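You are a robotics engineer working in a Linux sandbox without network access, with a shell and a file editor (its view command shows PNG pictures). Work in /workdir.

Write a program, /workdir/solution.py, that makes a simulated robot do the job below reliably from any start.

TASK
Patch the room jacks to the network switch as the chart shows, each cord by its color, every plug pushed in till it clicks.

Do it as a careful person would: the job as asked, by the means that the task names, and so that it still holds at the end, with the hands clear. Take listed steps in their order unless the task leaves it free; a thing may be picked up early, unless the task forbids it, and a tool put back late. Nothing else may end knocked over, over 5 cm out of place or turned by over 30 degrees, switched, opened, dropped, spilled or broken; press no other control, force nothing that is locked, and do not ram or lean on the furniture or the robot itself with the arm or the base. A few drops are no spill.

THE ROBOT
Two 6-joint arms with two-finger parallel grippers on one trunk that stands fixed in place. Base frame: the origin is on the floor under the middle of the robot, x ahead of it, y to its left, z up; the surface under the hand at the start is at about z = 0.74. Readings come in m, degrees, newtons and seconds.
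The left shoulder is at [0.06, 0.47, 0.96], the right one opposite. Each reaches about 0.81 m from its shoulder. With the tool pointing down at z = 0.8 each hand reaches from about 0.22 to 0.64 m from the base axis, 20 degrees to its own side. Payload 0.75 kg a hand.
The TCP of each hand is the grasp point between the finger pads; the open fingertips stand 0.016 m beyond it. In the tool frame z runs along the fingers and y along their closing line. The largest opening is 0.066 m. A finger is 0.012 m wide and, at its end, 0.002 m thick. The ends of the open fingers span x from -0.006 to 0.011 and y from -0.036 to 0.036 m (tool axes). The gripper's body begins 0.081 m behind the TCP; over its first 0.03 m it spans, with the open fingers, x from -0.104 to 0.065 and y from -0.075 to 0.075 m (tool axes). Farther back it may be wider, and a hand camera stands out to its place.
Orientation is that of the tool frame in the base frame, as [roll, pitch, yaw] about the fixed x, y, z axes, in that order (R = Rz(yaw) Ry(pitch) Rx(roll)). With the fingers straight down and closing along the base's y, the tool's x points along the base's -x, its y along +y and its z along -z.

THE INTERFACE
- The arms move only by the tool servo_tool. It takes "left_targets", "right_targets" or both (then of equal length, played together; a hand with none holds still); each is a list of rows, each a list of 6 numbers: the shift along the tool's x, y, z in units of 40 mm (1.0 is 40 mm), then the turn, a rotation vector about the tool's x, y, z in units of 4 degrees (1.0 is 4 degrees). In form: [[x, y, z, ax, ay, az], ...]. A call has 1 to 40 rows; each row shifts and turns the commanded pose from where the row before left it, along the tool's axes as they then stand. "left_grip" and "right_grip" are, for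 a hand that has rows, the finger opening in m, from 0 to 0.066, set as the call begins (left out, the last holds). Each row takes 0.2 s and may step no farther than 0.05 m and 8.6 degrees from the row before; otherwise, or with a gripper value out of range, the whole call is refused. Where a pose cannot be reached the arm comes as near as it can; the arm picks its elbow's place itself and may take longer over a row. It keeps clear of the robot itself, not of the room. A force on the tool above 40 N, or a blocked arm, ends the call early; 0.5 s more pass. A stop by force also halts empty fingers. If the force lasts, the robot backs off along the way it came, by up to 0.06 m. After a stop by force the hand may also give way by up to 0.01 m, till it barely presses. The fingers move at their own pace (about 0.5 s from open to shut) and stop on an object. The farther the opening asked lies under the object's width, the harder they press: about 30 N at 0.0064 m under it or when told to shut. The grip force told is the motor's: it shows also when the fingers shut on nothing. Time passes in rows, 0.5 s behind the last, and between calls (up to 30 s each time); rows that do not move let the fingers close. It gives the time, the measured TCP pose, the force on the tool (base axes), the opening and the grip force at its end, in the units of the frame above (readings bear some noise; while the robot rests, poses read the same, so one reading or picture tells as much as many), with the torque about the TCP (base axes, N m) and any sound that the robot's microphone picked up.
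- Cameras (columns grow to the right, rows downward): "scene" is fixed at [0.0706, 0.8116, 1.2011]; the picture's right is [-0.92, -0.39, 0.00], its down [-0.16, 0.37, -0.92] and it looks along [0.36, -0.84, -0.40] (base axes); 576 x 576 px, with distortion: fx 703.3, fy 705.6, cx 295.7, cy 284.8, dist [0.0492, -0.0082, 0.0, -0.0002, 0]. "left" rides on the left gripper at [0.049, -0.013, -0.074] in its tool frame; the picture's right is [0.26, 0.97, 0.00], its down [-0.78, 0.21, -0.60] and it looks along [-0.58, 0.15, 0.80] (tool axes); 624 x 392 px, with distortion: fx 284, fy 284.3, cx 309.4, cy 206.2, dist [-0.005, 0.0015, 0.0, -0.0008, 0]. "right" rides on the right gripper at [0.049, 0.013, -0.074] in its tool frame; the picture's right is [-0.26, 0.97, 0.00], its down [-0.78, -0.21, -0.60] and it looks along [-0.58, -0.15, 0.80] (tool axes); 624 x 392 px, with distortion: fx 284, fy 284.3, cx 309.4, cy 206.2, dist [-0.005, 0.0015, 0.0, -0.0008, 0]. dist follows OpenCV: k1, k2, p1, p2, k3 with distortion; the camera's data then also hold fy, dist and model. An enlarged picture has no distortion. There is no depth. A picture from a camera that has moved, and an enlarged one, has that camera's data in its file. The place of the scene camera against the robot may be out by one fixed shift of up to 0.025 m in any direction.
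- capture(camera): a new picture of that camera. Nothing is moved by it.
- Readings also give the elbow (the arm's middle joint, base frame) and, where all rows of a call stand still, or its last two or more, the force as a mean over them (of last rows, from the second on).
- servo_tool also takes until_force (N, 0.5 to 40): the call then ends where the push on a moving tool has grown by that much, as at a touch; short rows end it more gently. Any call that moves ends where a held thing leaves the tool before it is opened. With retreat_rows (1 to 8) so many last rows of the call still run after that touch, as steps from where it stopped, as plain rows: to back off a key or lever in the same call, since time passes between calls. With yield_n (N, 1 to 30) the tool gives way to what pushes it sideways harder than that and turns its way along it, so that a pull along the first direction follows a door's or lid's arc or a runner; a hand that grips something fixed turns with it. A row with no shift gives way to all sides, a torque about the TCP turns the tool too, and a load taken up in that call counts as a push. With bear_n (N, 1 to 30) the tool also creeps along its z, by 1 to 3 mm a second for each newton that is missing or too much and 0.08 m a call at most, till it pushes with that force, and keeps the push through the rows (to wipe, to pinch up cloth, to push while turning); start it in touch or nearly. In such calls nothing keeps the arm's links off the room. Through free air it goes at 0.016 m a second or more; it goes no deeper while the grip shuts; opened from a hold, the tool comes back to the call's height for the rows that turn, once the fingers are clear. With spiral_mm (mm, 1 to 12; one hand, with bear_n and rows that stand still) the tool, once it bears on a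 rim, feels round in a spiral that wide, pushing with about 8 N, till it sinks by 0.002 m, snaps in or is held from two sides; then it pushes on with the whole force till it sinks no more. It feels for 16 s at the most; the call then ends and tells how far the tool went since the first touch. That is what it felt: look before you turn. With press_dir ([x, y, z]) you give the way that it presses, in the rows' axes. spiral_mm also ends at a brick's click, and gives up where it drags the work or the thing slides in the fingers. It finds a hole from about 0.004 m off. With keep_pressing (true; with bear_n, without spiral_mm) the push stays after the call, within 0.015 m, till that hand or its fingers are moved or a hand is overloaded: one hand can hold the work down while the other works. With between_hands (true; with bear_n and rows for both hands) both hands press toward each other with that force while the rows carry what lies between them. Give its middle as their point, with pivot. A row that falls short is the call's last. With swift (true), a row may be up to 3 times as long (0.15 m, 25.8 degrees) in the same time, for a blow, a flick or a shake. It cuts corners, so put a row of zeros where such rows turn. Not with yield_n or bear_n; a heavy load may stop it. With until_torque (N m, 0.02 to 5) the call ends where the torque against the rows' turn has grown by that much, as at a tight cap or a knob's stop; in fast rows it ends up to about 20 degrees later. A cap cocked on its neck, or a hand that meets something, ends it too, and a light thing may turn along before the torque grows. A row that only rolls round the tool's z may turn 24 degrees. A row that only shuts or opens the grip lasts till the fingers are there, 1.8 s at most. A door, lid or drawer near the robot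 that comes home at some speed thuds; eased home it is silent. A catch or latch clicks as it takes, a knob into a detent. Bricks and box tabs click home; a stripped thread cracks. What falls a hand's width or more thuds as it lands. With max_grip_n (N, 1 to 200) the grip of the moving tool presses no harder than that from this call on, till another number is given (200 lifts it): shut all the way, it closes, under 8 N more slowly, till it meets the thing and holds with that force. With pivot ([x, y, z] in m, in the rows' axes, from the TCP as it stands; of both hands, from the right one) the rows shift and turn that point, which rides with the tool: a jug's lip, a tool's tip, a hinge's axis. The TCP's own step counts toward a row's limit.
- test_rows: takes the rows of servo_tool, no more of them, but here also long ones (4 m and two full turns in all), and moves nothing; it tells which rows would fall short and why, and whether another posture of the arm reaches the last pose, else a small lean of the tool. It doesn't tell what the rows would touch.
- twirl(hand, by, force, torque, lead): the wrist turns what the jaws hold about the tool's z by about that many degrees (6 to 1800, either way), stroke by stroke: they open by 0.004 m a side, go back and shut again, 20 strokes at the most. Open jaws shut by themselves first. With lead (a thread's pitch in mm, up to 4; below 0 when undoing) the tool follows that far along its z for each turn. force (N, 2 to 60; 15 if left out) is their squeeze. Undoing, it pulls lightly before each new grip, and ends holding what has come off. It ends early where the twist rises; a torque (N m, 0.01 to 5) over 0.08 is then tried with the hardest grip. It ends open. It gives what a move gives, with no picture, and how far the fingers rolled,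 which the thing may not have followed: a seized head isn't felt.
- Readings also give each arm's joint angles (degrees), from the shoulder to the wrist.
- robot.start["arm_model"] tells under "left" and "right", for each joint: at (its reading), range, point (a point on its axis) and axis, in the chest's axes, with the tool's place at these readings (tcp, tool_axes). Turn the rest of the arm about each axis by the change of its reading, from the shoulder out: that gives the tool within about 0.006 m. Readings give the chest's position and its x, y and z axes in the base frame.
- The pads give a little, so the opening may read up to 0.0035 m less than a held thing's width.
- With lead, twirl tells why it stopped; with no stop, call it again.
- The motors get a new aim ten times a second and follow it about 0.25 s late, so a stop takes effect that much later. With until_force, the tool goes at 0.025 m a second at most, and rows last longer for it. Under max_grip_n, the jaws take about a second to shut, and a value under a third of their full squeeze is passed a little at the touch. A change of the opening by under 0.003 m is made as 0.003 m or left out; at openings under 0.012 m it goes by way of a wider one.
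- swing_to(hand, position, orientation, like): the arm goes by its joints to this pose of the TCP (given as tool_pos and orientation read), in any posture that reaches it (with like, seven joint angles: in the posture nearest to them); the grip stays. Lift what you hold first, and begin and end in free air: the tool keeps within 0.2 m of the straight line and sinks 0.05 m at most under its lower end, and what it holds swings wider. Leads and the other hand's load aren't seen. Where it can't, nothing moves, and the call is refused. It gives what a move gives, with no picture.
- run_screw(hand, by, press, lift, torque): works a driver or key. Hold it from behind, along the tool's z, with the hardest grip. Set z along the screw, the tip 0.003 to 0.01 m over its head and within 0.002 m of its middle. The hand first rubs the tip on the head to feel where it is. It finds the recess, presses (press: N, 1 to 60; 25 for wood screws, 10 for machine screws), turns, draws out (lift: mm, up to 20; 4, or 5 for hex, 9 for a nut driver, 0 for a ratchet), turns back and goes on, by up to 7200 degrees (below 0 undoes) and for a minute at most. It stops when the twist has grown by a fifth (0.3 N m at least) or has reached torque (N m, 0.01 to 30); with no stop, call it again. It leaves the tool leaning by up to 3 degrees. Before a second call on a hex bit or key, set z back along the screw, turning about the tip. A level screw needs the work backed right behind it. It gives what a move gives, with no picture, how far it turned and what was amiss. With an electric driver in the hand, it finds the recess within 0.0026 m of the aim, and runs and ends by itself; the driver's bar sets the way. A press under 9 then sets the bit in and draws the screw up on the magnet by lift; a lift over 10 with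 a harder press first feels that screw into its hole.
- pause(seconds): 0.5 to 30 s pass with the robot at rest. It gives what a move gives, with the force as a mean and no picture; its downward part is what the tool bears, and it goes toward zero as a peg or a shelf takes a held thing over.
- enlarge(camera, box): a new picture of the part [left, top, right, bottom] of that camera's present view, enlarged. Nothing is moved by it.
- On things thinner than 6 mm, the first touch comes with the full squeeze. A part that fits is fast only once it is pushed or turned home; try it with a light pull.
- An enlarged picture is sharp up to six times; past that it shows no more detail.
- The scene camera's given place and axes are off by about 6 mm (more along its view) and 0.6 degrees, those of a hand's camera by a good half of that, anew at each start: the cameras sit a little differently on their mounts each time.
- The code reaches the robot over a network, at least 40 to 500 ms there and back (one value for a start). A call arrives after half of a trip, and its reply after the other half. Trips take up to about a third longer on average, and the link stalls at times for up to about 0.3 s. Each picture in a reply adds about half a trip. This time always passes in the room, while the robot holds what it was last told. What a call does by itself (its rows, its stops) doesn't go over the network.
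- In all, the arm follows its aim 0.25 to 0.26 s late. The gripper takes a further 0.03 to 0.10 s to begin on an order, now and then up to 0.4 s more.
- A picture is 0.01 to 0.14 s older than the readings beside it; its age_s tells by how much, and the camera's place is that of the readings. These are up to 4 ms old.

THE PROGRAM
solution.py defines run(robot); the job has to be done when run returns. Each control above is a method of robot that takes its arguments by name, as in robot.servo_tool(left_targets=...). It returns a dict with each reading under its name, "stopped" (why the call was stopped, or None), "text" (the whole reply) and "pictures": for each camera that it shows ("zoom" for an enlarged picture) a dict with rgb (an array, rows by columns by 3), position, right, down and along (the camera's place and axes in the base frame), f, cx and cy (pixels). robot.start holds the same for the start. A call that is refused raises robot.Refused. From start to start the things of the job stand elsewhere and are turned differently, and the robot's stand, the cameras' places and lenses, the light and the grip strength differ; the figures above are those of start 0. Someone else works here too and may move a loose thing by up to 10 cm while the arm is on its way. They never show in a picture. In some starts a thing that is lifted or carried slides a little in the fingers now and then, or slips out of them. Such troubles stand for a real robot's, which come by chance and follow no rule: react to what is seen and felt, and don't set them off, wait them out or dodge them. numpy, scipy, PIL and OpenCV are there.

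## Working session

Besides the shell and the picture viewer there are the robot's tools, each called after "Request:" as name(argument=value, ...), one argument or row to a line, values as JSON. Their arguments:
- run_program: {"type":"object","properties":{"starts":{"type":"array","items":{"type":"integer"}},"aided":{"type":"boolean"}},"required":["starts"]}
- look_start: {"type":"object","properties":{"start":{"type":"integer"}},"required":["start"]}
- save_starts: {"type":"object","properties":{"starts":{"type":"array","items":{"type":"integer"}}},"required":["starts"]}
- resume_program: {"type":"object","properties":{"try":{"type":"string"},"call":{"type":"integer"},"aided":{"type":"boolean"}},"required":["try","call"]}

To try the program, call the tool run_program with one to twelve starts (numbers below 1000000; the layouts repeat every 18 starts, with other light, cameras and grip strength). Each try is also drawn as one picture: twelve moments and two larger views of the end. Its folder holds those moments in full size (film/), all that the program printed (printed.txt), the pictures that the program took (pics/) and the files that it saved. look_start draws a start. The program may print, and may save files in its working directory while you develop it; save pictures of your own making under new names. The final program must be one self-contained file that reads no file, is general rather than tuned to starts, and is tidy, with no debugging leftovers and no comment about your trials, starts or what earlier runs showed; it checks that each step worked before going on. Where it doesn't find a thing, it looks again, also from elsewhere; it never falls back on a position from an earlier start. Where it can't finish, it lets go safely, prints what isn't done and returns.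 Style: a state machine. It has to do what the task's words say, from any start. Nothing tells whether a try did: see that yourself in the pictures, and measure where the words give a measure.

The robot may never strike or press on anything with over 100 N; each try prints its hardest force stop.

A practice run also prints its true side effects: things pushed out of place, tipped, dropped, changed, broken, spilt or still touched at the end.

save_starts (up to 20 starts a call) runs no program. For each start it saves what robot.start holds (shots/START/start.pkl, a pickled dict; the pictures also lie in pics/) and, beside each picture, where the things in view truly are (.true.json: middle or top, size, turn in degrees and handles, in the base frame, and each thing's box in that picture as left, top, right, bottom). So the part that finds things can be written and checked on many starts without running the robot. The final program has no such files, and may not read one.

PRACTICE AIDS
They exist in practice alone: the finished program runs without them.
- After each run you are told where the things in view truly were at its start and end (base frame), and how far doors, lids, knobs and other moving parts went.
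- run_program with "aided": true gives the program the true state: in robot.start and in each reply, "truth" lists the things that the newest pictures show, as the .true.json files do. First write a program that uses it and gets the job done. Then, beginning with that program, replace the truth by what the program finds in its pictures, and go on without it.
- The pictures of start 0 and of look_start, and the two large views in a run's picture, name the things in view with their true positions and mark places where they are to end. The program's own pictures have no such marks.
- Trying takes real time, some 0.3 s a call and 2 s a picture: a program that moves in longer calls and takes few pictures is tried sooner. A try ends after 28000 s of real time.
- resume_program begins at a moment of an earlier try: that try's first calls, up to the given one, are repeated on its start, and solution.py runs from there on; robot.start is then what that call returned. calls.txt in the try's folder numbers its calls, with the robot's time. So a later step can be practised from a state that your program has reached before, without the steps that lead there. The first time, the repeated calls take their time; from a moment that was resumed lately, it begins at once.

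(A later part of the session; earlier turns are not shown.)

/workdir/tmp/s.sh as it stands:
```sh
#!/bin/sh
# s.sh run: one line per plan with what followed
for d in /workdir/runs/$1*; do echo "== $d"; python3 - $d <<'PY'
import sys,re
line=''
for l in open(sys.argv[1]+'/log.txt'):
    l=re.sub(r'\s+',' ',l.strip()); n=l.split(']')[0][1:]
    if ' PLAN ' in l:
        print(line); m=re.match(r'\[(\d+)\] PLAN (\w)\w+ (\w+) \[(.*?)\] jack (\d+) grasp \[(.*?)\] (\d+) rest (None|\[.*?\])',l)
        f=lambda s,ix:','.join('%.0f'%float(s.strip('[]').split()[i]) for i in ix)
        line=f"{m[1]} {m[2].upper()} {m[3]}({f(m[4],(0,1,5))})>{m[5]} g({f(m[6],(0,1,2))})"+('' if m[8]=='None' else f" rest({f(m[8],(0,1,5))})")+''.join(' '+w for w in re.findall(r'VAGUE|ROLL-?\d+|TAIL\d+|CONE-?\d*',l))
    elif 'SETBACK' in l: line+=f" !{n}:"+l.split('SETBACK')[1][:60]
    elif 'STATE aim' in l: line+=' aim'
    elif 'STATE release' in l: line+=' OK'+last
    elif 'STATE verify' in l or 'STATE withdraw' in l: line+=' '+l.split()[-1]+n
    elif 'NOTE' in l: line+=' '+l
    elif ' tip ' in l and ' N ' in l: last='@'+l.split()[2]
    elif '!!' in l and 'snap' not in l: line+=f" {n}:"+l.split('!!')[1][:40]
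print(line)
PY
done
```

Request:
run_program(
  starts=[59,63,65,66,68,70,71,72,75,76,78,79],
)

```text
start 59: the program ran to its end; ended at 2398 s after 1220 calls; force stops 2, the hardest at 40 N; side effects: none; picture: runs/035_start59/film.png
truly, at the start (base frame, m): blue patch cord middle [0.305, -0.141, 0.743]; blue plug middle [0.266, -0.023, 0.746], turned 7.0 degrees; blue plug middle [0.313, -0.017, 0.746], turned 7.0 degrees; red patch cord middle [0.386, 0.226, 0.743]; red plug middle [0.352, 0.106, 0.746], turned 176.0 degrees; red plug middle [0.4, 0.102, 0.746], turned 176.0 degrees; green patch cord middle [0.402, -0.223, 0.743]; green plug middle [0.348, -0.11, 0.746], turned 15.0 degrees; green plug middle [0.394, -0.098, 0.746], turned 15.0 degrees; yellow patch cord middle [0.294, 0.232, 0.743]; yellow plug middle [0.247, 0.117, 0.746], turned 168.0 degrees; yellow plug middle [0.294, 0.107, 0.746], turned 168.0 degrees; chrome sleeve middle [0.31, 0.43, 0.763], turned -90.0 degrees; beige star tile middle [0.37, -0.385, 0.745], turned -89.0 degrees; black border strip middle [0.285, -0.415, 0.747], turned -90.0 degrees; black and red corner tile middle [0.46, -0.385, 0.745], turned -88.0 degrees
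truly, at the end (base frame, m): blue patch cord middle [0.352, 0.095, 0.766]; blue plug middle [0.453, 0.199, 0.79], turned -88.0 degrees; blue plug middle [0.453, -0.029, 0.79], turned -92.0 degrees; red patch cord middle [0.354, 0.038, 0.765]; red plug middle [0.453, -0.089, 0.79], turned -92.0 degrees; red plug middle [0.453, 0.169, 0.79], turned -88.0 degrees; green patch cord middle [0.343, 0.01, 0.762]; green plug middle [0.453, 0.109, 0.79], turned -88.0 degrees; green plug middle [0.453, -0.059, 0.79], turned -92.0 degrees; yellow patch cord middle [0.351, -0.056, 0.801]; yellow plug middle [0.453, -0.15, 0.79], turned -90.0 degrees; yellow plug middle [0.45, 0.049, 0.79], turned -87.0 degrees; chrome sleeve middle [0.31, 0.43, 0.763], turned -90.0 degrees; worn brown cartridge middle [0.328, 0.51, 0.783], turned -90.0 degrees; black border strip middle [0.285, -0.415, 0.747], turned -90.0 degrees; green tile spacer middle [0.295, -0.528, 0.753], turned -90.0 degrees
All plugs are in.

start 63: the program ran to its end; ended at 1101 s after 550 calls; force stops 0; side effects: none; picture: runs/035_start63/film.png
truly, at the start (base frame, m): blue patch cord middle [0.294, -0.042, 0.743]; blue plug middle [0.265, 0.079, 0.746], turned 3.0 degrees; blue plug middle [0.312, 0.081, 0.746], turned 2.0 degrees; red patch cord middle [0.358, 0.32, 0.744]; red plug middle [0.379, 0.199, 0.746], turned -161.0 degrees; red plug middle [0.421, 0.212, 0.746], turned -158.0 degrees; green patch cord middle [0.379, -0.15, 0.743]; green plug middle [0.365, -0.026, 0.746], turned -4.0 degrees; green plug middle [0.413, -0.03, 0.746], turned -4.0 degrees; yellow patch cord middle [0.303, 0.34, 0.744]; yellow plug middle [0.273, 0.217, 0.746], turned 178.0 degrees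; yellow plug middle [0.31, 0.221, 0.746], turned 169.0 degrees; beige star tile middle [0.37, -0.285, 0.745], turned -89.0 degrees; black and red corner tile middle [0.46, -0.285, 0.745], turned -88.0 degrees; black border strip middle [0.285, -0.315, 0.747], turned -90.0 degrees; plain red tile middle [0.55, -0.285, 0.745], turned -2.0 degrees
truly, at the end (base frame, m): blue patch cord middle [0.348, 0.174, 0.769]; blue plug middle [0.453, 0.3, 0.79], turned -89.0 degrees; blue plug middle [0.453, 0.07, 0.79], turned -90.0 degrees; red patch cord middle [0.362, 0.126, 0.767]; red plug middle [0.453, 0.011, 0.79], turned -92.0 degrees; red plug middle [0.453, 0.269, 0.79], turned -87.0 degrees; green patch cord middle [0.349, 0.127, 0.769]; green plug middle [0.452, 0.209, 0.79], turned -87.0 degrees; green plug middle [0.453, 0.041, 0.79], turned -92.0 degrees; yellow patch cord middle [0.373, 0.079, 0.777]; yellow plug middle [0.453, 0.15, 0.79], turned -89.0 degrees; yellow plug middle [0.453, -0.05, 0.79], turned -91.0 degrees; chrome sleeve middle [0.31, 0.53, 0.763], turned -90.0 degrees; green tile spacer middle [0.295, -0.428, 0.753], turned -90.0 degrees; green tile spacer middle [0.295, -0.481, 0.753], turned -90.0 degrees; plain red tile middle [0.37, -0.37, 0.745], turned -3.0 degrees
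All plugs are in.

start 65: the program ran to its end; ended at 886 s after 462 calls; force stops 0; side effects: none; picture: runs/035_start65/film.png
truly, at the start (base frame, m): blue patch cord middle [0.314, -0.035, 0.743]; blue plug middle [0.324, 0.089, 0.746], turned -16.0 degrees; blue plug middle [0.37, 0.076, 0.746], turned -16.0 degrees; red patch cord middle [0.44, 0.35, 0.743]; red plug middle [0.441, 0.228, 0.746], turned -174.0 degrees; red plug middle [0.488, 0.233, 0.746], turned -174.0 degrees; green patch cord middle [0.414, -0.062, 0.743]; green plug middle [0.422, 0.062, 0.746], turned -15.0 degrees; green plug middle [0.469, 0.05, 0.746], turned -15.0 degrees; yellow patch cord middle [0.429, 0.45, 0.743]; yellow plug middle [0.431, 0.326, 0.746], turned -168.0 degrees; yellow plug middle [0.478, 0.336, 0.746], turned -168.0 degrees; beige star tile middle [0.42, -0.235, 0.745], turned -89.0 degrees; black border strip middle [0.335, -0.265, 0.747], turned -90.0 degrees; black and red corner tile middle [0.51, -0.235, 0.745], turned -88.0 degrees; plain red tile middle [0.42, -0.32, 0.745], turned -3.0 degrees
truly, at the end (base frame, m): blue patch cord middle [0.398, 0.234, 0.768]; blue plug middle [0.503, 0.35, 0.79], turned -90.0 degrees; blue plug middle [0.503, 0.12, 0.79], turned -90.0 degrees; red patch cord middle [0.42, 0.187, 0.769]; red plug middle [0.503, 0.319, 0.79], turned -88.0 degrees; red plug middle [0.503, 0.06, 0.79], turned -91.0 degrees; green patch cord middle [0.468, 0.239, 0.782]; green plug middle [0.503, 0.26, 0.79], turned -90.0 degrees; green plug middle [0.503, 0.091, 0.79], turned -92.0 degrees; yellow patch cord middle [0.429, 0.105, 0.775]; yellow plug middle [0.503, 0.0, 0.79], turned -90.0 degrees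; yellow plug middle [0.502, 0.199, 0.79], turned -89.0 degrees; green tile spacer middle [0.345, -0.431, 0.753], turned -90.0 degrees; green tile spacer middle [0.345, -0.378, 0.753], turned -90.0 degrees; chrome sleeve middle [0.36, 0.58, 0.763], turned -90.0 degrees; plain red tile middle [0.42, -0.32, 0.745], turned -3.0 degrees
All plugs are in.

start 66: the program ran to its end; ended at 2775 s after 1214 calls; force stops 6, the hardest at 47 N; side effects: none; picture: runs/035_start66/film.png
truly, at the start (base frame, m): blue patch cord middle [0.259, -0.094, 0.743]; blue plug middle [0.223, 0.025, 0.746], turned 6.0 degrees; blue plug middle [0.271, 0.03, 0.746], turned 6.0 degrees; red patch cord middle [0.383, 0.366, 0.743]; red plug middle [0.346, 0.249, 0.746], turned 170.0 degrees; red plug middle [0.393, 0.24, 0.746], turned 170.0 degrees; green patch cord middle [0.357, 0.018, 0.743]; green plug middle [0.346, 0.142, 0.746], turned -6.0 degrees; green plug middle [0.393, 0.137, 0.746], turned -6.0 degrees; yellow patch cord middle [0.293, 0.325, 0.743]; yellow plug middle [0.243, 0.21, 0.746], turned 167.0 degrees; yellow plug middle [0.29, 0.2, 0.746], turned 167.0 degrees; chrome sleeve middle [0.26, 0.58, 0.763], turned -90.0 degrees; beige star tile middle [0.32, -0.235, 0.745], turned -89.0 degrees; black and red corner tile middle [0.41, -0.235, 0.745], turned -88.0 degrees; black border strip middle [0.235, -0.265, 0.747], turned -90.0 degrees
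truly, at the end (base frame, m): blue patch cord middle [0.304, 0.215, 0.764]; blue plug middle [0.403, 0.349, 0.79], turned -88.0 degrees; blue plug middle [0.403, 0.12, 0.79], turned -92.0 degrees; red patch cord middle [0.284, 0.2, 0.764]; red plug middle [0.263, 0.211, 0.757], turned -152.0 degrees; red plug middle [0.321, 0.204, 0.747], turned 56.0 degrees; green patch cord middle [0.297, 0.182, 0.759]; green plug middle [0.403, 0.091, 0.79], turned -92.0 degrees; yellow patch cord middle [0.299, 0.096, 0.762]; yellow plug middle [0.403, 0.001, 0.79], turned -92.0 degrees; yellow plug middle [0.403, 0.199, 0.79], turned -88.0 degrees; green tile spacer middle [0.245, -0.431, 0.753], turned -90.0 degrees; plain red tile middle [0.32, -0.32, 0.745], turned -3.0 degrees; tile layout board middle [0.415, -0.51, 0.75], turned -90.0 degrees; black and red corner tile middle [0.41, -0.32, 0.745], turned -87.0 degrees; black border strip middle [0.235, -0.265, 0.747], turned -90.0 degrees
cut off by the development budget

start 68: the program ran to its end; ended at 1157 s after 578 calls; force stops 0; side effects: none; picture: runs/035_start68/film.png
truly, at the start (base frame, m): blue patch cord middle [0.22, -0.191, 0.743]; blue plug middle [0.252, -0.071, 0.746], turned -4.0 degrees; red patch cord middle [0.293, 0.212, 0.744]; red plug middle [0.3, 0.091, 0.747], turned -164.0 degrees; red plug middle [0.346, 0.097, 0.746], turned -164.0 degrees; green patch cord middle [0.331, -0.16, 0.743]; green plug middle [0.341, -0.035, 0.746], turned -16.0 degrees; green plug middle [0.387, -0.048, 0.746], turned -16.0 degrees; yellow patch cord middle [0.26, 0.149, 0.743]; yellow plug middle [0.208, 0.037, 0.746], turned 170.0 degrees; yellow plug middle [0.255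, 0.024, 0.746], turned 167.0 degrees; beige star tile middle [0.32, -0.385, 0.745], turned -89.0 degrees; black and red corner tile middle [0.41, -0.385, 0.745], turned -88.0 degrees; black border strip middle [0.235, -0.415, 0.747], turned -90.0 degrees; plain red tile middle [0.5, -0.385, 0.745], turned -2.0 degrees; plain red tile middle [0.32, -0.47, 0.745], turned -3.0 degrees
truly, at the end (base frame, m): blue patch cord middle [0.311, 0.078, 0.775]; blue plug middle [0.403, 0.2, 0.79], turned -90.0 degrees; blue plug middle [0.403, -0.03, 0.79], turned -91.0 degrees; red patch cord middle [0.306, 0.049, 0.771]; red plug middle [0.403, -0.089, 0.79], turned -92.0 degrees; red plug middle [0.403, 0.169, 0.79], turned -88.0 degrees; green patch cord middle [0.294, 0.046, 0.766]; green plug middle [0.403, 0.11, 0.79], turned -90.0 degrees; green plug middle [0.403, -0.059, 0.79], turned -92.0 degrees; yellow patch cord middle [0.296, -0.033, 0.776]; yellow plug middle [0.403, -0.149, 0.79], turned -92.0 degrees; yellow plug middle [0.403, 0.05, 0.79], turned -90.0 degrees; worn brown cartridge middle [0.278, 0.51, 0.783], turned -90.0 degrees; chrome sleeve middle [0.26, 0.43, 0.763], turned -90.0 degrees; plain red tile middle [0.32, -0.47, 0.745], turned -3.0 degrees; beige star tile middle [0.32, -0.385, 0.745], turned -89.0 degrees
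All plugs are in.

start 70: the program ran to its end; ended at 2712 s after 1290 calls; force stops 2, the hardest at 40 N; side effects: patch yellow a is still touched; patch yellow is still touched; picture: runs/035_start70/film.png
truly, at the start (base frame, m): blue patch cord middle [0.253, -0.286, 0.743]; blue plug middle [0.266, -0.163, 0.746], turned -17.0 degrees; blue plug middle [0.312, -0.177, 0.746], turned -17.0 degrees; red patch cord middle [0.393, 0.199, 0.743]; red plug middle [0.387, 0.074, 0.746], turned -172.0 degrees; red plug middle [0.434, 0.081, 0.746], turned -172.0 degrees; green patch cord middle [0.392, -0.165, 0.743]; green plug middle [0.328, -0.057, 0.746], turned 20.0 degrees; green plug middle [0.373, -0.041, 0.746], turned 20.0 degrees; yellow patch cord middle [0.281, 0.196, 0.743]; yellow plug middle [0.254, 0.075, 0.746], turned 178.0 degrees; yellow plug middle [0.302, 0.073, 0.746], turned 178.0 degrees; chrome sleeve middle [0.31, 0.38, 0.763], turned -90.0 degrees; beige star tile middle [0.37, -0.435, 0.745], turned -89.0 degrees; black and red corner tile middle [0.46, -0.435, 0.745], turned -88.0 degrees; black border strip middle [0.285, -0.465, 0.747], turned -90.0 degrees
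truly, at the end (base frame, m): blue patch cord middle [0.359, 0.032, 0.775]; blue plug middle [0.452, 0.149, 0.79], turned -87.0 degrees; blue plug middle [0.452, -0.079, 0.79], turned -93.0 degrees; red patch cord middle [0.353, -0.014, 0.766]; red plug middle [0.453, 0.119, 0.79], turned -88.0 degrees; green patch cord middle [0.356, -0.064, 0.766]; green plug middle [0.453, 0.06, 0.79], turned -89.0 degrees; green plug middle [0.453, -0.111, 0.79], turned -88.0 degrees; yellow patch cord middle [0.351, -0.06, 0.793]; yellow plug middle [0.332, -0.052, 0.812], turned 84.0 degrees; yellow plug middle [0.451, -0.001, 0.789], turned -87.0 degrees; worn brown cartridge middle [0.328, 0.46, 0.783], turned -90.0 degrees; chrome sleeve middle [0.31, 0.38, 0.763], turned -90.0 degrees; red scrap tray middle [0.44, 0.41, 0.754], turned -90.0 degrees; patch chart middle [0.717, -0.127, 0.873], turned -90.0 degrees; black and red corner tile middle [0.46, -0.435, 0.745], turned -88.0 degrees
cut off by the development budget

start 71: the program ran to its end; ended at 1276 s after 667 calls; force stops 3, the hardest at 40 N; side effects: none; picture: runs/035_start71/film.png
truly, at the start (base frame, m): blue patch cord middle [0.331, -0.036, 0.743]; blue plug middle [0.322, 0.089, 0.746], turned -7.0 degrees; blue plug middle [0.37, 0.083, 0.746], turned -7.0 degrees; red patch cord middle [0.433, 0.37, 0.744]; red plug middle [0.434, 0.248, 0.746], turned -167.0 degrees; red plug middle [0.482, 0.253, 0.746], turned -168.0 degrees; green patch cord middle [0.453, -0.104, 0.743]; green plug middle [0.411, 0.014, 0.746], turned 8.0 degrees; green plug middle [0.459, 0.021, 0.746], turned 8.0 degrees; yellow patch cord middle [0.37, 0.419, 0.744]; yellow plug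 middle [0.324, 0.296, 0.746], turned 167.0 degrees; yellow plug middle [0.37, 0.303, 0.746], turned 162.0 degrees; beige star tile middle [0.42, -0.235, 0.745], turned -89.0 degrees; black border strip middle [0.335, -0.265, 0.747], turned -90.0 degrees; black and red corner tile middle [0.51, -0.235, 0.745], turned -88.0 degrees; plain red tile middle [0.42, -0.32, 0.745], turned -3.0 degrees
truly, at the end (base frame, m): blue patch cord middle [0.402, 0.213, 0.767]; blue plug middle [0.503, 0.349, 0.79], turned -88.0 degrees; blue plug middle [0.503, 0.12, 0.79], turned -89.0 degrees; red patch cord middle [0.408, 0.188, 0.766]; red plug middle [0.503, 0.06, 0.79], turned -90.0 degrees; red plug middle [0.503, 0.319, 0.79], turned -88.0 degrees; green patch cord middle [0.393, 0.178, 0.766]; green plug middle [0.503, 0.26, 0.79], turned -90.0 degrees; green plug middle [0.502, 0.091, 0.79], turned -93.0 degrees; yellow patch cord middle [0.41, 0.139, 0.768]; yellow plug middle [0.502, 0.0, 0.79], turned -90.0 degrees; yellow plug middle [0.503, 0.2, 0.79], turned -91.0 degrees; green tile spacer middle [0.345, -0.431, 0.753], turned -90.0 degrees; green tile spacer middle [0.345, -0.378, 0.753], turned -90.0 degrees; chrome sleeve middle [0.36, 0.58, 0.763], turned -90.0 degrees; plain red tile middle [0.42, -0.32, 0.745], turned -3.0 degrees
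All plugs are in.

start 72: the program ran to its end; ended at 947 s after 519 calls; force stops 5, the hardest at 40 N; side effects: none; picture: runs/035_start72/film.png
truly, at the start (base frame, m): blue patch cord middle [0.338, -0.068, 0.743]; blue plug middle [0.263, 0.029, 0.746], turned 21.0 degrees; blue plug middle [0.306, 0.053, 0.746], turned 24.0 degrees; red patch cord middle [0.307, 0.31, 0.744]; red plug middle [0.361, 0.202, 0.746], turned -141.0 degrees; red plug middle [0.399, 0.222, 0.746], turned -143.0 degrees; green patch cord middle [0.352, -0.078, 0.746]; green plug middle [0.389, 0.04, 0.747], turned -29.0 degrees; green plug middle [0.431, 0.019, 0.747], turned -29.0 degrees; yellow patch cord middle [0.256, 0.265, 0.743]; yellow plug middle [0.293, 0.148, 0.746], turned -170.0 degrees; chrome sleeve middle [0.31, 0.53, 0.763], turned -90.0 degrees; red scrap tray middle [0.44, 0.56, 0.754], turned -90.0 degrees; worn brown cartridge middle [0.328, 0.61, 0.783], turned -90.0 degrees; beige star tile middle [0.37, -0.285, 0.745], turned -89.0 degrees; black border strip middle [0.285, -0.315, 0.747], turned -90.0 degrees
truly, at the end (base frame, m): blue patch cord middle [0.348, 0.175, 0.768]; blue plug middle [0.452, 0.299, 0.79], turned -88.0 degrees; blue plug middle [0.453, 0.07, 0.79], turned -91.0 degrees; red patch cord middle [0.355, 0.13, 0.767]; red plug middle [0.453, 0.011, 0.79], turned -92.0 degrees; green patch cord middle [0.348, 0.114, 0.762]; green plug middle [0.453, 0.21, 0.79], turned -89.0 degrees; green plug middle [0.453, 0.041, 0.79], turned -92.0 degrees; yellow patch cord middle [0.35, 0.078, 0.767]; yellow plug middle [0.453, -0.05, 0.79], turned -91.0 degrees; yellow plug middle [0.453, 0.151, 0.79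], turned -91.0 degrees; chrome sleeve middle [0.31, 0.53, 0.763], turned -90.0 degrees; green tile spacer middle [0.295, -0.428, 0.753], turned -90.0 degrees; green tile spacer middle [0.295, -0.481, 0.753], turned -90.0 degrees; plain red tile middle [0.37, -0.37, 0.745], turned -3.0 degrees; black border strip middle [0.285, -0.315, 0.747], turned -90.0 degrees
All plugs are in.

start 75: the program ran to its end; ended at 1277 s after 667 calls; force stops 5, the hardest at 40 N; side effects: none; picture: runs/035_start75/film.png
truly, at the start (base frame, m): blue patch cord middle [0.396, -0.031, 0.744]; blue plug middle [0.306, 0.057, 0.746], turned 34.0 degrees; blue plug middle [0.34, 0.077, 0.747], turned 40.0 degrees; red patch cord middle [0.368, 0.303, 0.743]; red plug middle [0.423, 0.198, 0.747], turned -139.0 degrees; red plug middle [0.459, 0.214, 0.746], turned -144.0 degrees; green patch cord middle [0.419, -0.02, 0.745]; green plug middle [0.394, 0.102, 0.746], turned -2.0 degrees; green plug middle [0.442, 0.103, 0.746], turned 2.0 degrees; yellow patch cord middle [0.391, 0.291, 0.745]; yellow plug middle [0.311, 0.199, 0.747], turned 153.0 degrees; yellow plug middle [0.349, 0.172, 0.746], turned 153.0 degrees; beige star tile middle [0.42, -0.285, 0.745], turned -89.0 degrees; black border strip middle [0.335, -0.315, 0.747], turned -90.0 degrees; black and red corner tile middle [0.51, -0.285, 0.745], turned -88.0 degrees; plain red tile middle [0.42, -0.37, 0.745], turned -3.0 degrees
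truly, at the end (base frame, m): blue patch cord middle [0.421, 0.18, 0.784]; blue plug middle [0.503, 0.3, 0.79], turned -90.0 degrees; blue plug middle [0.503, 0.07, 0.79], turned -91.0 degrees; red patch cord middle [0.41, 0.149, 0.764]; red plug middle [0.502, 0.011, 0.79], turned -93.0 degrees; red plug middle [0.502, 0.27, 0.79], turned -90.0 degrees; green patch cord middle [0.416, 0.168, 0.771]; green plug middle [0.503, 0.21, 0.79], turned -90.0 degrees; green plug middle [0.503, 0.041, 0.79], turned -92.0 degrees; yellow patch cord middle [0.393, 0.049, 0.767]; yellow plug middle [0.503, -0.05, 0.79], turned -91.0 degrees; yellow plug middle [0.503, 0.15, 0.79], turned -89.0 degrees; green tile spacer middle [0.345, -0.428, 0.753], turned -90.0 degrees; green tile spacer middle [0.345, -0.481, 0.753], turned -90.0 degrees; chrome sleeve middle [0.36, 0.53, 0.763], turned -90.0 degrees; black border strip middle [0.335, -0.315, 0.747], turned -90.0 degrees
All plugs are in.

start 76: the program ran to its end; ended at 1125 s after 577 calls; force stops 1, the hardest at 47 N; side effects: none; picture: runs/035_start76/film.png
truly, at the start (base frame, m): blue patch cord middle [0.373, -0.132, 0.743]; blue plug middle [0.303, -0.028, 0.746], turned 23.0 degrees; blue plug middle [0.344, -0.013, 0.746], turned 23.0 degrees; red patch cord middle [0.413, 0.244, 0.744]; red plug middle [0.436, 0.122, 0.746], turned -156.0 degrees; red plug middle [0.493, 0.144, 0.748], turned -155.0 degrees; green patch cord middle [0.414, -0.159, 0.744]; green plug middle [0.414, -0.035, 0.747], turned -8.0 degrees; green plug middle [0.435, -0.039, 0.746], turned 2.0 degrees; yellow patch cord middle [0.487, 0.155, 0.743]; yellow plug middle [0.446, 0.037, 0.746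], turned 174.0 degrees; yellow plug middle [0.494, 0.031, 0.746], turned 173.0 degrees; beige star tile middle [0.42, -0.385, 0.745], turned -89.0 degrees; black border strip middle [0.335, -0.415, 0.747], turned -90.0 degrees; black and red corner tile middle [0.51, -0.385, 0.745], turned -88.0 degrees; plain red tile middle [0.42, -0.47, 0.745], turned -3.0 degrees
truly, at the end (base frame, m): blue patch cord middle [0.413, 0.083, 0.771]; blue plug middle [0.503, -0.029, 0.79], turned -92.0 degrees; blue plug middle [0.503, 0.2, 0.79], turned -89.0 degrees; red patch cord middle [0.403, 0.04, 0.768]; red plug middle [0.503, -0.089, 0.79], turned -92.0 degrees; red plug middle [0.503, 0.169, 0.79], turned -88.0 degrees; green patch cord middle [0.391, 0.011, 0.763]; green plug middle [0.503, 0.11, 0.79], turned -89.0 degrees; green plug middle [0.502, -0.059, 0.79], turned -92.0 degrees; yellow patch cord middle [0.394, -0.048, 0.769]; yellow plug middle [0.503, -0.15, 0.79], turned -89.0 degrees; yellow plug middle [0.502, 0.05, 0.79], turned -90.0 degrees; chrome sleeve middle [0.36, 0.43, 0.763], turned -90.0 degrees; worn brown cartridge middle [0.378, 0.51, 0.783], turned -90.0 degrees; black border strip middle [0.335, -0.415, 0.747], turned -90.0 degrees; green tile spacer middle [0.345, -0.528, 0.753], turned -90.0 degrees
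All plugs are in.

start 78: the program ran to its end; ended at 2458 s after 1300 calls; force stops 8, the hardest at 55 N; side effects: none; picture: runs/035_start78/film.png
truly, at the start (base frame, m): blue patch cord middle [0.281, -0.104, 0.744]; blue plug middle [0.212, 0.004, 0.746], turned 25.0 degrees; blue plug middle [0.244, 0.007, 0.747], turned 31.0 degrees; red patch cord middle [0.378, 0.315, 0.743]; red plug middle [0.308, 0.212, 0.746], turned 157.0 degrees; red plug middle [0.352, 0.193, 0.746], turned 157.0 degrees; green patch cord middle [0.313, -0.041, 0.743]; green plug middle [0.317, 0.087, 0.746], turned -13.0 degrees; green plug middle [0.362, 0.069, 0.746], turned -7.0 degrees; yellow patch cord middle [0.216, 0.265, 0.743]; yellow plug middle [0.204, 0.141, 0.746], turned -175.0 degrees; yellow plug middle [0.251, 0.146, 0.746], turned -175.0 degrees; chrome sleeve middle [0.26, 0.53, 0.763], turned -90.0 degrees; beige star tile middle [0.32, -0.285, 0.745], turned -89.0 degrees; red scrap tray middle [0.39, 0.56, 0.754], turned -90.0 degrees; black and red corner tile middle [0.41, -0.285, 0.745], turned -88.0 degrees
truly, at the end (base frame, m): blue patch cord middle [0.308, 0.117, 0.762]; blue plug middle [0.403, 0.07, 0.79], turned -89.0 degrees; red patch cord middle [0.308, 0.153, 0.774]; red plug middle [0.403, 0.011, 0.79], turned -92.0 degrees; red plug middle [0.403, 0.269, 0.79], turned -88.0 degrees; green patch cord middle [0.304, 0.137, 0.773]; green plug middle [0.402, 0.209, 0.79], turned -88.0 degrees; green plug middle [0.403, 0.041, 0.79], turned -92.0 degrees; yellow patch cord middle [0.294, 0.073, 0.772]; yellow plug middle [0.401, -0.049, 0.79], turned -93.0 degrees; yellow plug middle [0.401, 0.15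, 0.79], turned -90.0 degrees; chrome sleeve middle [0.26, 0.53, 0.763], turned -90.0 degrees; worn brown cartridge middle [0.278, 0.61, 0.783], turned -90.0 degrees; red scrap tray middle [0.39, 0.56, 0.754], turned -90.0 degrees; beige star tile middle [0.32, -0.285, 0.745], turned -89.0 degrees; black border strip middle [0.235, -0.315, 0.747], turned -90.0 degrees
cut off by the development budget

start 79: the program ran to its end; ended at 2838 s after 1087 calls; force stops 0; side effects: none; picture: runs/035_start79/film.png
truly, at the start (base frame, m): blue patch cord middle [0.263, 0.008, 0.744]; blue plug middle [0.222, 0.129, 0.746], turned 8.0 degrees; blue plug middle [0.27, 0.129, 0.746], turned 8.0 degrees; red patch cord middle [0.404, 0.394, 0.743]; red plug middle [0.338, 0.293, 0.746], turned 150.0 degrees; red plug middle [0.38, 0.269, 0.746], turned 150.0 degrees; green patch cord middle [0.291, -0.118, 0.743]; green plug middle [0.325, 0.002, 0.747], turned -29.0 degrees; green plug middle [0.359, -0.016, 0.746], turned -24.0 degrees; yellow patch cord middle [0.309, 0.269, 0.743]; yellow plug middle [0.332, 0.161, 0.746], turned -179.0 degrees; yellow plug middle [0.38, 0.162, 0.746], turned -179.0 degrees; beige star tile middle [0.32, -0.235, 0.745], turned -89.0 degrees; black and red corner tile middle [0.41, -0.235, 0.745], turned -88.0 degrees; black border strip middle [0.235, -0.265, 0.747], turned -90.0 degrees; chrome sleeve middle [0.26, 0.58, 0.763], turned -90.0 degrees
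truly, at the end (base frame, m): blue patch cord middle [0.308, 0.213, 0.762]; blue plug middle [0.403, 0.349, 0.79], turned -88.0 degrees; blue plug middle [0.403, 0.12, 0.79], turned -89.0 degrees; red patch cord middle [0.309, 0.196, 0.763]; red plug middle [0.403, 0.061, 0.79], turned -92.0 degrees; red plug middle [0.403, 0.32, 0.79], turned -90.0 degrees; green patch cord middle [0.282, 0.1, 0.763]; green plug middle [0.24, 0.1, 0.747], turned -19.0 degrees; green plug middle [0.403, 0.09, 0.79], turned -90.0 degrees; yellow patch cord middle [0.315, 0.12, 0.766]; yellow plug middle [0.403, 0.001, 0.79], turned -92.0 degrees; yellow plug middle [0.402, 0.201, 0.79], turned -93.0 degrees; chrome sleeve middle [0.26, 0.58, 0.763], turned -90.0 degrees; worn brown cartridge middle [0.278, 0.66, 0.783], turned -90.0 degrees; red scrap tray middle [0.39, 0.61, 0.754], turned -90.0 degrees; beige star tile middle [0.32, -0.235, 0.745], turned -89.0 degrees
cut off by the development budget
```

```bash
cd /workdir; for s in 59 63 65 66 68 70 71 72 75 76 78 79; do echo "== $s crash: $(grep -c CRASH runs/035_start$s/log.txt) plans: $(grep -c ' PLAN ' runs/035_start$s/log.txt) setbacks: $(grep -c SETBACK runs/035_start$s/log.txt) snaps: $(grep -c 'snap' runs/035_start$s/log.txt)"; done; cat tmp/k.sh; tmp/k.sh 035 59 | cut -c1-6000
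```

```text
== 59 crash: 0 plans: 32 setbacks: 3 snaps: 8
== 63 crash: 0 plans: 13 setbacks: 1 snaps: 8
== 65 crash: 0 plans: 12 setbacks: 1 snaps: 8
== 66 crash: 0 plans: 44 setbacks: 8 snaps: 6
== 68 crash: 0 plans: 16 setbacks: 2 snaps: 8
== 70 crash: 0 plans: 46 setbacks: 10 snaps: 7
== 71 crash: 0 plans: 23 setbacks: 7 snaps: 8
== 72 crash: 0 plans: 12 setbacks: 2 snaps: 8
== 75 crash: 0 plans: 18 setbacks: 3 snaps: 8
== 76 crash: 0 plans: 16 setbacks: 0 snaps: 8
== 78 crash: 0 plans: 43 setbacks: 34 snaps: 7
== 79 crash: 0 plans: 45 setbacks: 12 snaps: 7
#!/bin/sh
# k.sh RUN START : compact plan lines
/workdir/tmp/s.sh $1_start$2 | sed "s/the plug is not where it was/GONE/; s/the fingers don't hold the plug/MISS/; s/another cord is caught in the fingers/CAUGHT/; s/the hand has no room at the jack/NOROOM/; s/the plug sits badly in the fingers/BADHOLD/; s/the fingers came down on something/ONTOP/; s/no plug that can be taken was seen/NONE/g; s/\['stopped in row [^!]*/FSTOP /; s/the [a-z]* arm's move was cut short/CUT/; s/\[.[a-z]* hand out of reach[^!]*/REACH /; s/\['heard: thud'\]/THUD/; s/yellow/y/; s/green/g/; s/blue/b/; s/red/r/; s/-0,/0,/g; s/,-0)/,0)/g; s/ aim//; s/ rest/ /" | tr '\n' '|' ; echo
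== /workdir/runs/035_start59||43 L r(-67,65,-95)>1 g(8,-18,0) OK@16|82 L r(-108,78,-85)>8 g(0,-18,0) (-115,-100,-85)|109 R r(-114,-96,-73)>8 g(0,-18,0) OK@20|147 R g(-75,-111,105)>7 g(-16,-32,0) OK@16|183 L g(-23,-54,5)>3 g(-9,-37,-15) OK@16|222 L y(-139,46,-89)>5 g(0,-25,0) OK@16|288 R b(-154,-28,96)>6 g(0,-38,0) !302: carry BADHOLD|330 R b(-132,0,108)>6 g(0,-32,0) OK@12|381 L b(-191,-15,100)>0 g(-4,-18,-13) OK@16|432 L y(-125,42,-7)>10 g(0,0,6) (-115,-140,-57) VAGUE TAIL84|472 L y(-167,38,54)>10 g(0,0,-40) (-130,100,54) VAGUE TAIL82|530 L y(-247,23,174)>10 g(0,0,153) (-141,189,144) VAGUE TAIL47|570 R y(-136,48,-22)>10 g(16,0,0) (-115,-120,-47) VAGUE TAIL60 585: FSTOP !585: lay_down CUT|612 L y(-279,56,-150)>10 g(0,0,130) (-209,177,179) VAGUE TAIL76|653 L y(-252,101,149)>10 g(0,-25,0) (-172,-141,-129) VAGUE TAIL60|694 R y(-167,22,20)>10 g(0,0,-15) (-100,-20,-6) VAGUE TAIL48|734 L y(-267,-10,-169)>10 g(0,0,-173) (-122,230,110) VAGUE TAIL81|774 R y(-196,-9,-128)>10 g(-6,15,113) (-100,-220,-102) VAGUE TAIL89 789: FSTOP !789: lay_down CUT|815 L y(-280,57,-148)>10 g(-15,-13,129) (-210,186,178) VAGUE TAIL75|855 L y(-193,58,-24)>10 g(0,0,4) (-115,-20,-24) VAGUE TAIL26|893 R y(-254,38,166)>10 g(0,0,180) (-166,-137,-129) VAGUE TAIL48|934 R y(-277,-23,-164)>10 g(16,-3,170) (-68,-201,-88) VAGUE TAIL60|962 R y(-254,-176,-173)>10 g(-37,0,180) (-190,-220,-173) ROLL-179 CONE74|990 R y(-190,-231,-152)>10 g(37,0,180) (-145,-260,-102) ROLL177 CONE-74|1017 R y(-201,-261,-143)>10 g(37,0,180) (-205,-100,-143) ROLL179 CONE-74|1045 R y(-234,-2,132)>10 g(0,-18,0) (-205,60,132) ROLL174|1073 R y(-207,66,119)>10 g(13,-34,0) (-100,-240,94) ROLL128|1098 R y(-114,-236,159)>10 g(-37,0,180) (-190,-200,159) ROLL-173 CONE74|1123 R y(-189,-199,150)>10 g(0,-32,0) (-205,40,150) ROLL106|1125 R y(-190,-199,140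)>10 g(0,0,0) (-205,40,140) ROLL107 CONE0|1152 R y(-185,61,60)>10 g(37,0,0) (-115,0,84) ROLL103 CONE-74|1177 R y(-152,-124,-35)>10 g(0,-18,0) OK@20 verify1205 withdraw1219|
```

```bash
cd /workdir; for s in 66 70 78 79; do tmp/k.sh 035 $s | cut -c1-5200; echo; done
```

```text
== /workdir/runs/035_start66||55 L g(-22,-26,84)>7 g(-24,0,180) (-100,0,84) CONE0|82 L g(-98,0,88)>7 g(0,-25,0) OK@16|118 L y(-128,14,-103)>5 g(0,-25,0) OK@16|159 L g(-62,-18,58)>3 g(-8,-25,0) OK@12|196 L r(-26,54,-101)>1 g(0,-25,0) (-115,0,-101) TAIL168 206: FSTOP !206: take CUT|219 L b(-147,-131,96)>6 g(0,-18,0) OK@12|271 L r(-26,54,-101)>1 g(-1,-20,177) (-130,0,-101) TAIL168 282: FSTOP !282: take CUT|307 L y(-176,-102,-76)>10 g(-16,-18,0) 332: FSTOP |356 L r(-26,53,-101)>1 g(-16,-25,-1) (-145,80,-101) TAIL168 367: FSTOP !367: take CUT|388 L r(-26,53,-101)>1 g(16,-20,179) (-115,20,-101) TAIL168|427 L r(-38,34,-85)>1 g(16,2,8) (-115,-120,-85) TAIL84|464 L b(-240,12,104)>0 g(16,3,12) (-83,330,87) VAGUE TAIL120|492 L b(-90,185,63)>0 g(0,-38,0)|494 L b(-94,183,63)>0 g(-30,0,0) (-115,200,13) ROLL-180 CONE74|496 L b(-93,186,65)>0 g(0,-18,0) OK@12|531 L r(-49,-2,-51)>8 g(44,0,0) (-115,-80,-26) ROLL179 CONE-74|557 L r(-120,-97,-52)>8 g(0,0,0) (-115,-220,23) ROLL133 CONE0 575: THUD|594 L r(-162,-257,-72)>8 g(-37,0,0) (-115,20,-22) ROLL-180 CONE74 !606: take MISS|617 L r(-189,-258,-79)>8 g(-16,-18,0)|619 L r(-229,2,-76)>1 g(-40,0,0) (-85,-240,-1) ROLL121 CONE0 627: REACH !627: approach CUT|636 L r(-229,2,-76)>1 g(-23,10,28) (-115,-240,-1) ROLL121 TAIL42|662 R r(-91,-233,-52)>1 g(0,-18,0) (-100,-280,-102) ROLL-180|689 L r(-97,-253,-62)>1 g(0,-18,0) (-70,-100,-12) ROLL-180|717 L r(-63,-113,-34)>1 g(37,0,0) (-115,180,16) ROLL180 CONE-74|744 R r(-171,-110,51)>8 g(37,0,0) (-115,-240,26) ROLL155 CONE-74|747 L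 r(-166,-115,47)>8 g(0,18,180) (-100,-100,-3) ROLL180|774 L r(-116,-49,98)>8 g(0,0,0) (-100,260,23) ROLL-171|800 L r(-118,194,47)>8 g(-30,0,0) (-130,160,-3) ROLL168 CONE74|824 L r(-127,170,30)>8 g(0,-18,0) (-70,60,5) ROLL170|848 L r(-69,56,-14)>8 g(0,-32,0) (-70,-80,-14) ROLL-180|872 L r(-86,-77,-48)>8 g(0,-18,0) (-115,-200,27) ROLL-171|897 R r(-115,-214,-26)>8 g(0,-18,0) (-85,-280,-1) ROLL90|926 R r(-85,-286,-26)>8 g(0,-18,0) (-70,-240,24) ROLL91|952 R r(-65,-244,-4)>8 g(44,0,0) (-130,-280,-54) ROLL90 CONE-74|979 L r(-125,-275,-27)>8 g(0,-18,0) (-85,40,-2) ROLL91 998: THUD|1007 L r(-126,20,104)>8 g(-23,0,180) (-160,280,104) ROLL-60 CONE60 !1015: approach GONE|1026 L r(-103,18,91)>8 g(-30,0,180) (-100,160,16) ROLL-76 CONE74|1053 L r(-135,86,103)>8 g(0,-18,0) (-85,280,103) ROLL96|1078 L r(-126,168,120)>8 g(-6,-24,-13)|1080 L r(-127,168,121)>8 g(0,0,0) (-100,280,121) ROLL90 CONE0|1107 L r(-136,165,131)>8 g(30,0,0) (-70,180,31) ROLL95 CONE-74|1136 L r(-63,156,-4)>8 g(0,0,0) (-130,-80,-4) ROLL86|1161 L r(-145,-53,21)>8 g(-13,-18,0) (-85,40,-4) ROLL160|1185 L r(-164,103,91)>1 g(30,0,0) (-100,220,16) ROLL138 CONE-74 1201: REACH !1201: lay_down CUT 1202: ["left hand out of reach, approached as 1203: ["left hand out of reach, approached as !1203: lay_back the left arm's move was cut short|

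== /workdir/runs/035_start70||45 L r(-32,92,-82)>1 g(22,-18,0) OK@16|83 L r(-78,92,-58)>8 g(0,-18,0) (-130,0,-58)|111 R r(-132,0,-63)>8 g(0,-18,0) OK@12|147 R g(-97,-7,110)>7 g(-8,-25,0) OK@16|184 R g(-130,-37,114)>3 g(0,-18,0) (-190,60,88) !197: take MISS|207 R g(-151,-51,114)>3 g(0,-32,0) (-115,160,89)|233 L g(-104,154,71)>3 g(0,-25,0) OK@16|269 R b(-159,-99,83)>6 g(0,-18,0) OK@12|311 L y(-162,86,-92)>5 g(0,-38,0) 330: THUD OK@12|361 R b(-233,9,105)>0 g(13,-34,0) (-145,140,105)|402 L b(-127,153,82)>0 g(0,-25,0)|404 L b(-134,141,81)>0 g(0,-38,0) OK@16|451 L y(-103,54,20)>10 g(0,0,-41) (-115,-120,-30) VAGUE TAIL103|489 L y(-192,-5,-4)>10 g(0,0,1) (-100,40,21) VAGUE TAIL22|531 R y(-254,-21,178)>10 g(0,0,180) (-94,-194,-105) VAGUE TAIL48|558 R y(-257,-198,-160)>10 g(-37,0,180) (-205,-220,-160) ROLL-179 CONE74|585 R y(-204,-238,-136)>10 g(0,0,180) (-100,-280,-111) CONE0|610 R y(-96,-276,-110)>10 g(0,-18,0) (-115,-260,-110) ROLL-178|635 R y(-114,-256,-114)>10 g(37,0,180) (-130,-120,-14) ROLL-179 CONE-74|663 R y(-193,-131,-91)>10 g(0,-18,0) (-115,-120,-16) ROLL107|690 R y(-175,-128,-84)>10 g(0,0,0) (-175,-160,-9) ROLL103 CONE0|692 R y(-178,-135,-86)>10 g(0,-32,0) (-115,-120,-11) ROLL101 709: THUD|719 R y(-242,-88,-132)>10 g(0,-27,165) (-115,-280,-107) ROLL102 TAIL45|744 R y(-92,-279,-90)>10 g(-30,0,0) (-175,120,10) ROLL-179 CONE74 !755: take MISS|768 R y(-92,-279,-90)>10 g(44,0,180) (-145,-260,-90) ROLL-179 CONE-74 !779: take MISS|788 R y(-92,-279,-90)>10 g(0,13,-25) (-130,-280,-90) ROLL-179 TAIL83|816 R y(-118,-282,-86)>10 g(-37,0,0) (-175,-20,14) ROLL-180 CONE74 !827: take MISS|838 R y(-132,-285,-94)>10 g(0,-18,0) (-175,-40,6) ROLL-179|867 R y(-257,5,-147)>10 g(0,-18,0) (-205,-100,-147) ROLL177 877: REACH !877: take CUT|892 L y(-257,5,-147)>10 g(0,-18,0) (-205,-40,-147) ROLL177|924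 L y(-219,-56,-132)>10 g(0,-18,0) (-160,80,-7) ROLL159|949 L y(-155,75,-24)>10 g(0,0,0) (-115,180,52) ROLL-39 CONE0|978 L y(-152,110,-48)>10 g(30,0,0) (-130,100,2) ROLL137 CONE-74|1004 R y(-138,76,-11)>10 g(0,-25,0)|1007 L y(-138,76,-10)>10 g(-25,0,0) (-130,160,40) ROLL-51 CONE51 1022: FSTOP !1022: lift CUT|1037 R y(-153,76,-17)>10 g(0,0,-26) (-85,-40,8) ROLL130 TAIL59 1050: REACH !1052: lift CUT|1064 L y(-176,48,-60)>10 g(0,0,0) (-100,0,40) ROLL131 CONE0|1067 R y(-173,54,-56)>10 g(0,0,0) (-70,-160,19) ROLL136 CONE0 !1080: take MISS|1091 L y(-162,44,-56)>10 g(-26,-18,0) (-115,80,-6) ROLL147|1118 R y(-142,69,-34)>10 g(26,-18,0) (-100,0,42) ROLL136|1147 R y(-109,-6,9)>10 g(0,0,0) (-70,-160,9) ROLL139 CONE0|1173 R y(-98,-123,16)>10 g(37,0,0) (-175,-180,-9) ROLL142 CONE-74 !1185: take MISS|1194 R y(-98,-123,16)>10 g(-26,-18,0) (-175,-200,-9) ROLL142 1209: FSTOP !1209: lay_down CUT|1218 R y(-102,-89,29)>10 g(0,-18,0) (-175,100,4) ROLL116|1249 L y(-177,76,-20)>10 g(30,0,0) (-85,-20,5) ROLL96 CONE-74|1276 R y(-88,-25,-2)>10 g(0,0,0) (-190,-20,-2) ROLL111 CONE0|

== /workdir/runs/035_start78||50 L r(-70,58,-114)>1 g(8,-18,0) OK@12|85 L r(-99,78,-56)>8 g(-7,-31,-14) OK@12|120 L g(-54,-43,83)>7 g(-8,-18,0) OK@12|155 L y(-159,8,-84)>5 g(-6,-24,-13) OK@12|193 R b(-178,-106,121)>6 g(0,-38,0) OK@16|255 L g(-94,-29,67)>3 g(0,-25,0) OK@16|312 L y(-224,-47,-101)>10 g(-22,-25,0) !326: take MISS|358 L y(-224,-46,-101)>10 g(-24,0,0) (-145,-160,-76) CONE0 375: FSTOP !375: lay_down CUT|408 R y(-148,-163,-75)>10 g(0,-25,0) OK@16|463 L b(-231,-72,-170)>0 g(0,0,-172) (-118,117,109) VAGUE TAIL60|495 L b(-234,-58,169)>0 g(0,0,-130) (-84,172,61) VAGUE TAIL59 511: FSTOP !511: lay_down CUT|530 L b(-230,-76,-152)>0 g(0,0,176) (-157,131,121) VAGUE TAIL82 !538: approach GONE|555 R b(-228,-79,-152)>0 g(-15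,-5,-163) (-160,-219,-141) VAGUE TAIL48 !557: peek GONE|570 L b(-231,-59,-147)>0 g(0,0,-168) (-135,145,105) VAGUE TAIL83 !572: peek GONE|586 L b(-231,-79,-148)>0 g(9,-24,21) (-146,-234,-136) VAGUE TAIL48 !595: approach GONE|611 R b(-231,-81,-155)>0 g(0,0,-156) (-112,-261,-130) VAGUE TAIL71 623: REACH |644 R b(-224,-65,-133)>0 g(-16,0,-179) (-116,-256,-112) VAGUE TAIL48 654: REACH !654: approach CUT|670 L b(-229,-53,-145)>0 g(-10,-13,-129) (-55,181,52) VAGUE TAIL79 !672: peek GONE|686 L b(-230,-69,-148)>0 g(-15,-7,24) (-136,160,92) VAGUE TAIL79 !689: peek GONE|702 R b(-227,-71,-152)>0 g(-14,-8,-151) (-114,-264,-135) VAGUE TAIL48 713: REACH !713: take CUT 719: FSTOP !719: survey the right arm's move was cut short|735 L b(-223,-51,-137)>0 g(-13,-10,-144) (-68,182,68) VAGUE TAIL70 !737: peek GONE|750 L b(-228,-71,-147)>0 g(5,-19,-165) (-186,124,115) VAGUE TAIL80 !753: peek GONE|766 R b(-227,-57,-147)>0 g(-28,8,-138) (-210,-217,-172) VAGUE TAIL79 !768: peek GONE|781 R b(-228,-49,-143)>0 g(-25,4,42) (-216,-216,-172) VAGUE TAIL80 !789: approach GONE|812 L b(-175,7,44)>0 g(12,22,151) (-145,-40,69) VAGUE TAIL60 824: REACH !824: take CUT 830: FSTOP !830: survey the left arm's move was cut short|845 R b(-228,-45,-162)>0 g(-29,4,-131) (-207,-204,180) VAGUE TAIL67 !847: peek GONE !868: choose NONE|882 L b(-226,-29,-153)>0 g(18,-17,48) (-217,-227,-174) VAGUE TAIL69 !884: peek GONE|900 R b(-238,-41,-174)>0 g(-29,0,-124) (-214,-204,172) VAGUE TAIL75 !902: peek GONE !923: choose NONE|939 L b(-229,-32,-153)>0 g(-9,-13,-125) (-31,194,43) VAGUE TAIL89 !941: peek GONE|957 L b(-237,-40,-176)>0 g(-9,-13,-126) (-56,168,50) VAGUE TAIL57 !960: peek GONE|974 L b(-229,-51,-151)>0 g(-15,-4,-164) (-104,154,94) VAGUE TAIL71 !977: peek GONE|993 R b(-231,-37,-164)>0 g(-25,-4,59) (-215,-199,168) VAGUE TAIL74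 !995: peek GONE|1030 L b(-122,34,158)>0 g(-10,24,-17) (-124,31,145) VAGUE TAIL60 1045: FSTOP !1045: lay_down CUT|1065 L b(-231,-26,172)>0 g(0,0,63) (-204,-165,168) VAGUE TAIL79 !1068: peek GONE|1082 L b(-233,-16,174)>0 g(0,0,154) (-266,62,155) VAGUE TAIL136 !1085: peek GONE|1098 R b(-237,-26,179)>0 g(-24,17,-157) (-75,-330,-122) VAGUE TAIL117|1101 L b(-237,-26,179)>0 g(0,0,175) (-253,110,134) VAGUE TAIL128 1114: FSTOP !1114: take MISS|1132 L b(-232,-22,169)>0 g(0,0,-154) (-191,115,103) VAGUE TAIL116 1145: FSTOP !1146: lift MISS|1168 R b(-232,-15,174)>0 g(-16,-2,-172) (-91,-340,-107) VAGUE TAIL84 1181: FSTOP !1182: lift MISS|1203 L b(-234,-7,-177)>0 g(0,0,-180) (-178,119,129) VAGUE TAIL84 !1214: take ONTOP|1231 L b(-233,-9,173)>0 g(0,0,-170) (-168,117,119) VAGUE TAIL71 1245: FSTOP |1265 R b(-228,-21,-164)>0 g(-16,2,171) (-208,-333,-114) VAGUE TAIL72|1298 R b(-232,-5,-170)>0 g(-17,24,-178) (-86,-358,-101) VAGUE TAIL96|

== /workdir/runs/035_start79||54 L g(-53,-178,67)>7 g(-8,-16,-25) OK@16|92 L r(-45,84,-120)>1 g(13,18,180) (-145,40,-120)|120 L r(-144,41,-120)>1 g(0,-18,0) OK@12|157 L r(-41,96,-50)>8 g(22,-18,0) !170: take MISS|180 L r(-41,96,-50)>8 g(0,0,15) (-115,20,-75) TAIL59|208 L r(-98,21,-58)>8 g(13,-18,0) (-85,-80,-8) ROLL-159|210 L g(-63,-219,-27)>3 g(0,-18,0) (-115,0,-2) ROLL91|236 L g(-107,8,11)>3 g(-13,-34,0) (-85,-80,-14) ROLL65|238 L g(-98,6,21)>3 g(27,0,180) (-85,-160,-4) ROLL55 CONE-55|264 L g(-54,-152,-34)>3 g(0,-18,0) (-130,20,-9) ROLL-175 281: THUD|288 L g(-118,-6,49)>3 g(0,-32,0) (-70,140,-1) ROLL-179|315 L g(-199,78,101)>3 g(37,0,0) (-115,-200,1) ROLL91 CONE-74|351 R g(-111,-191,-13)>3 g(0,0,176) (-115,-280,-38) VAGUE TAIL19 !353: peek GONE|370 L r(-99,26,-65)>8 g(-8,-25,0) OK@16|416 L g(-124,-195,-29)>3 g(0,-38,0) !429: take MISS|447 L g(-123,-195,-29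)>3 g(-16,-38,0) 461: FSTOP !461: lift CUT|479 R g(-109,-202,-20)>3 g(0,0,0) (-115,-280,-45) ROLL28 CONE0|507 L y(-40,-27,-90)>5 g(16,-32,0) OK@8|544 L y(-78,-25,-76)>10 g(8,-32,0) !558: carry BADHOLD|572 L y(-54,98,-35)>10 g(8,-18,0) OK@12|615 L g(-83,-212,12)>3 g(-13,-18,0) (-115,80,12) ROLL85|618 R g(-86,-213,-25)>3 g(23,0,180) (-115,-280,-50) ROLL46 CONE-46|621 L g(-80,-206,9)>3 g(0,-32,0) (-100,140,9) ROLL87|624 L b(-124,3,97)>6 g(8,-38,0) OK@12|667 R g(-103,-253,-134)>3 g(0,0,-154) (-145,-160,-109) VAGUE TAIL48 !669: peek GONE|676 L g(-98,-191,22)>3 g(-13,-34,0) (-85,-60,-3) ROLL61|679 R g(-88,-183,26)>3 g(32,-61,8) (-85,-60,1) ROLL76 TAIL27 !691: take ONTOP|708 L g(-102,-184,51)>3 g(0,0,-174) (-160,160,101) VAGUE TAIL13|741 L g(-128,-155,34)>3 g(0,0,-17) (-145,140,84) VAGUE TAIL35|775 L b(-20,145,41)>0 g(-8,-38,0) OK@16|822 L g(-162,9,70)>3 g(0,0,-155) (-100,220,20) VAGUE TAIL57|858 L g(-179,10,58)>3 g(0,0,-18) (-85,220,33) VAGUE TAIL57 873: FSTOP !873: lift CUT|885 L g(-173,10,72)>3 g(37,0,0) (-100,60,-3) ROLL171 CONE-74|887 L g(-170,22,56)>3 g(13,0,0) (-100,200,6) ROLL-179|889 L g(-168,23,77)>3 g(15,0,0) (-130,-100,2) ROLL156 CONE0|915 L g(-135,-69,17)>3 g(0,0,0) (-70,60,17) ROLL70|917 R g(-137,-67,18)>3 g(0,0,0) (-115,-220,18) ROLL74 929: REACH !929: take CUT|938 L g(-137,-67,18)>3 g(-1,34,-87) (-85,60,-7) ROLL74 TAIL49|965 L g(-157,8,-65)>3 g(-22,-25,0) ROLL-36 !977: take MISS|986 L g(-157,8,-65)>3 g(-22,-38,0) ROLL-36|988 L g(-154,10,-72)>3 g(0,0,0) (-130,160,3) ROLL125 CONE0|1014 L g(-232,44,-118)>3 g(-32,0,0) (-115,-100,-18) ROLL79 CONE0|1041 L g(-161,-88,-75)>3 g(-37,0,0) (-85,-20,0) ROLL-180 CONE74 !1049: approach GONE|1068 L g(-159,-83,-70)>3 g(0,-18,0) (-130,-220,6) ROLL114|1071 R g(-162,-90,-85)>3 g(0,18,180) (-70,-260,-10) ROLL92 !1083: take ONTOP|
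```

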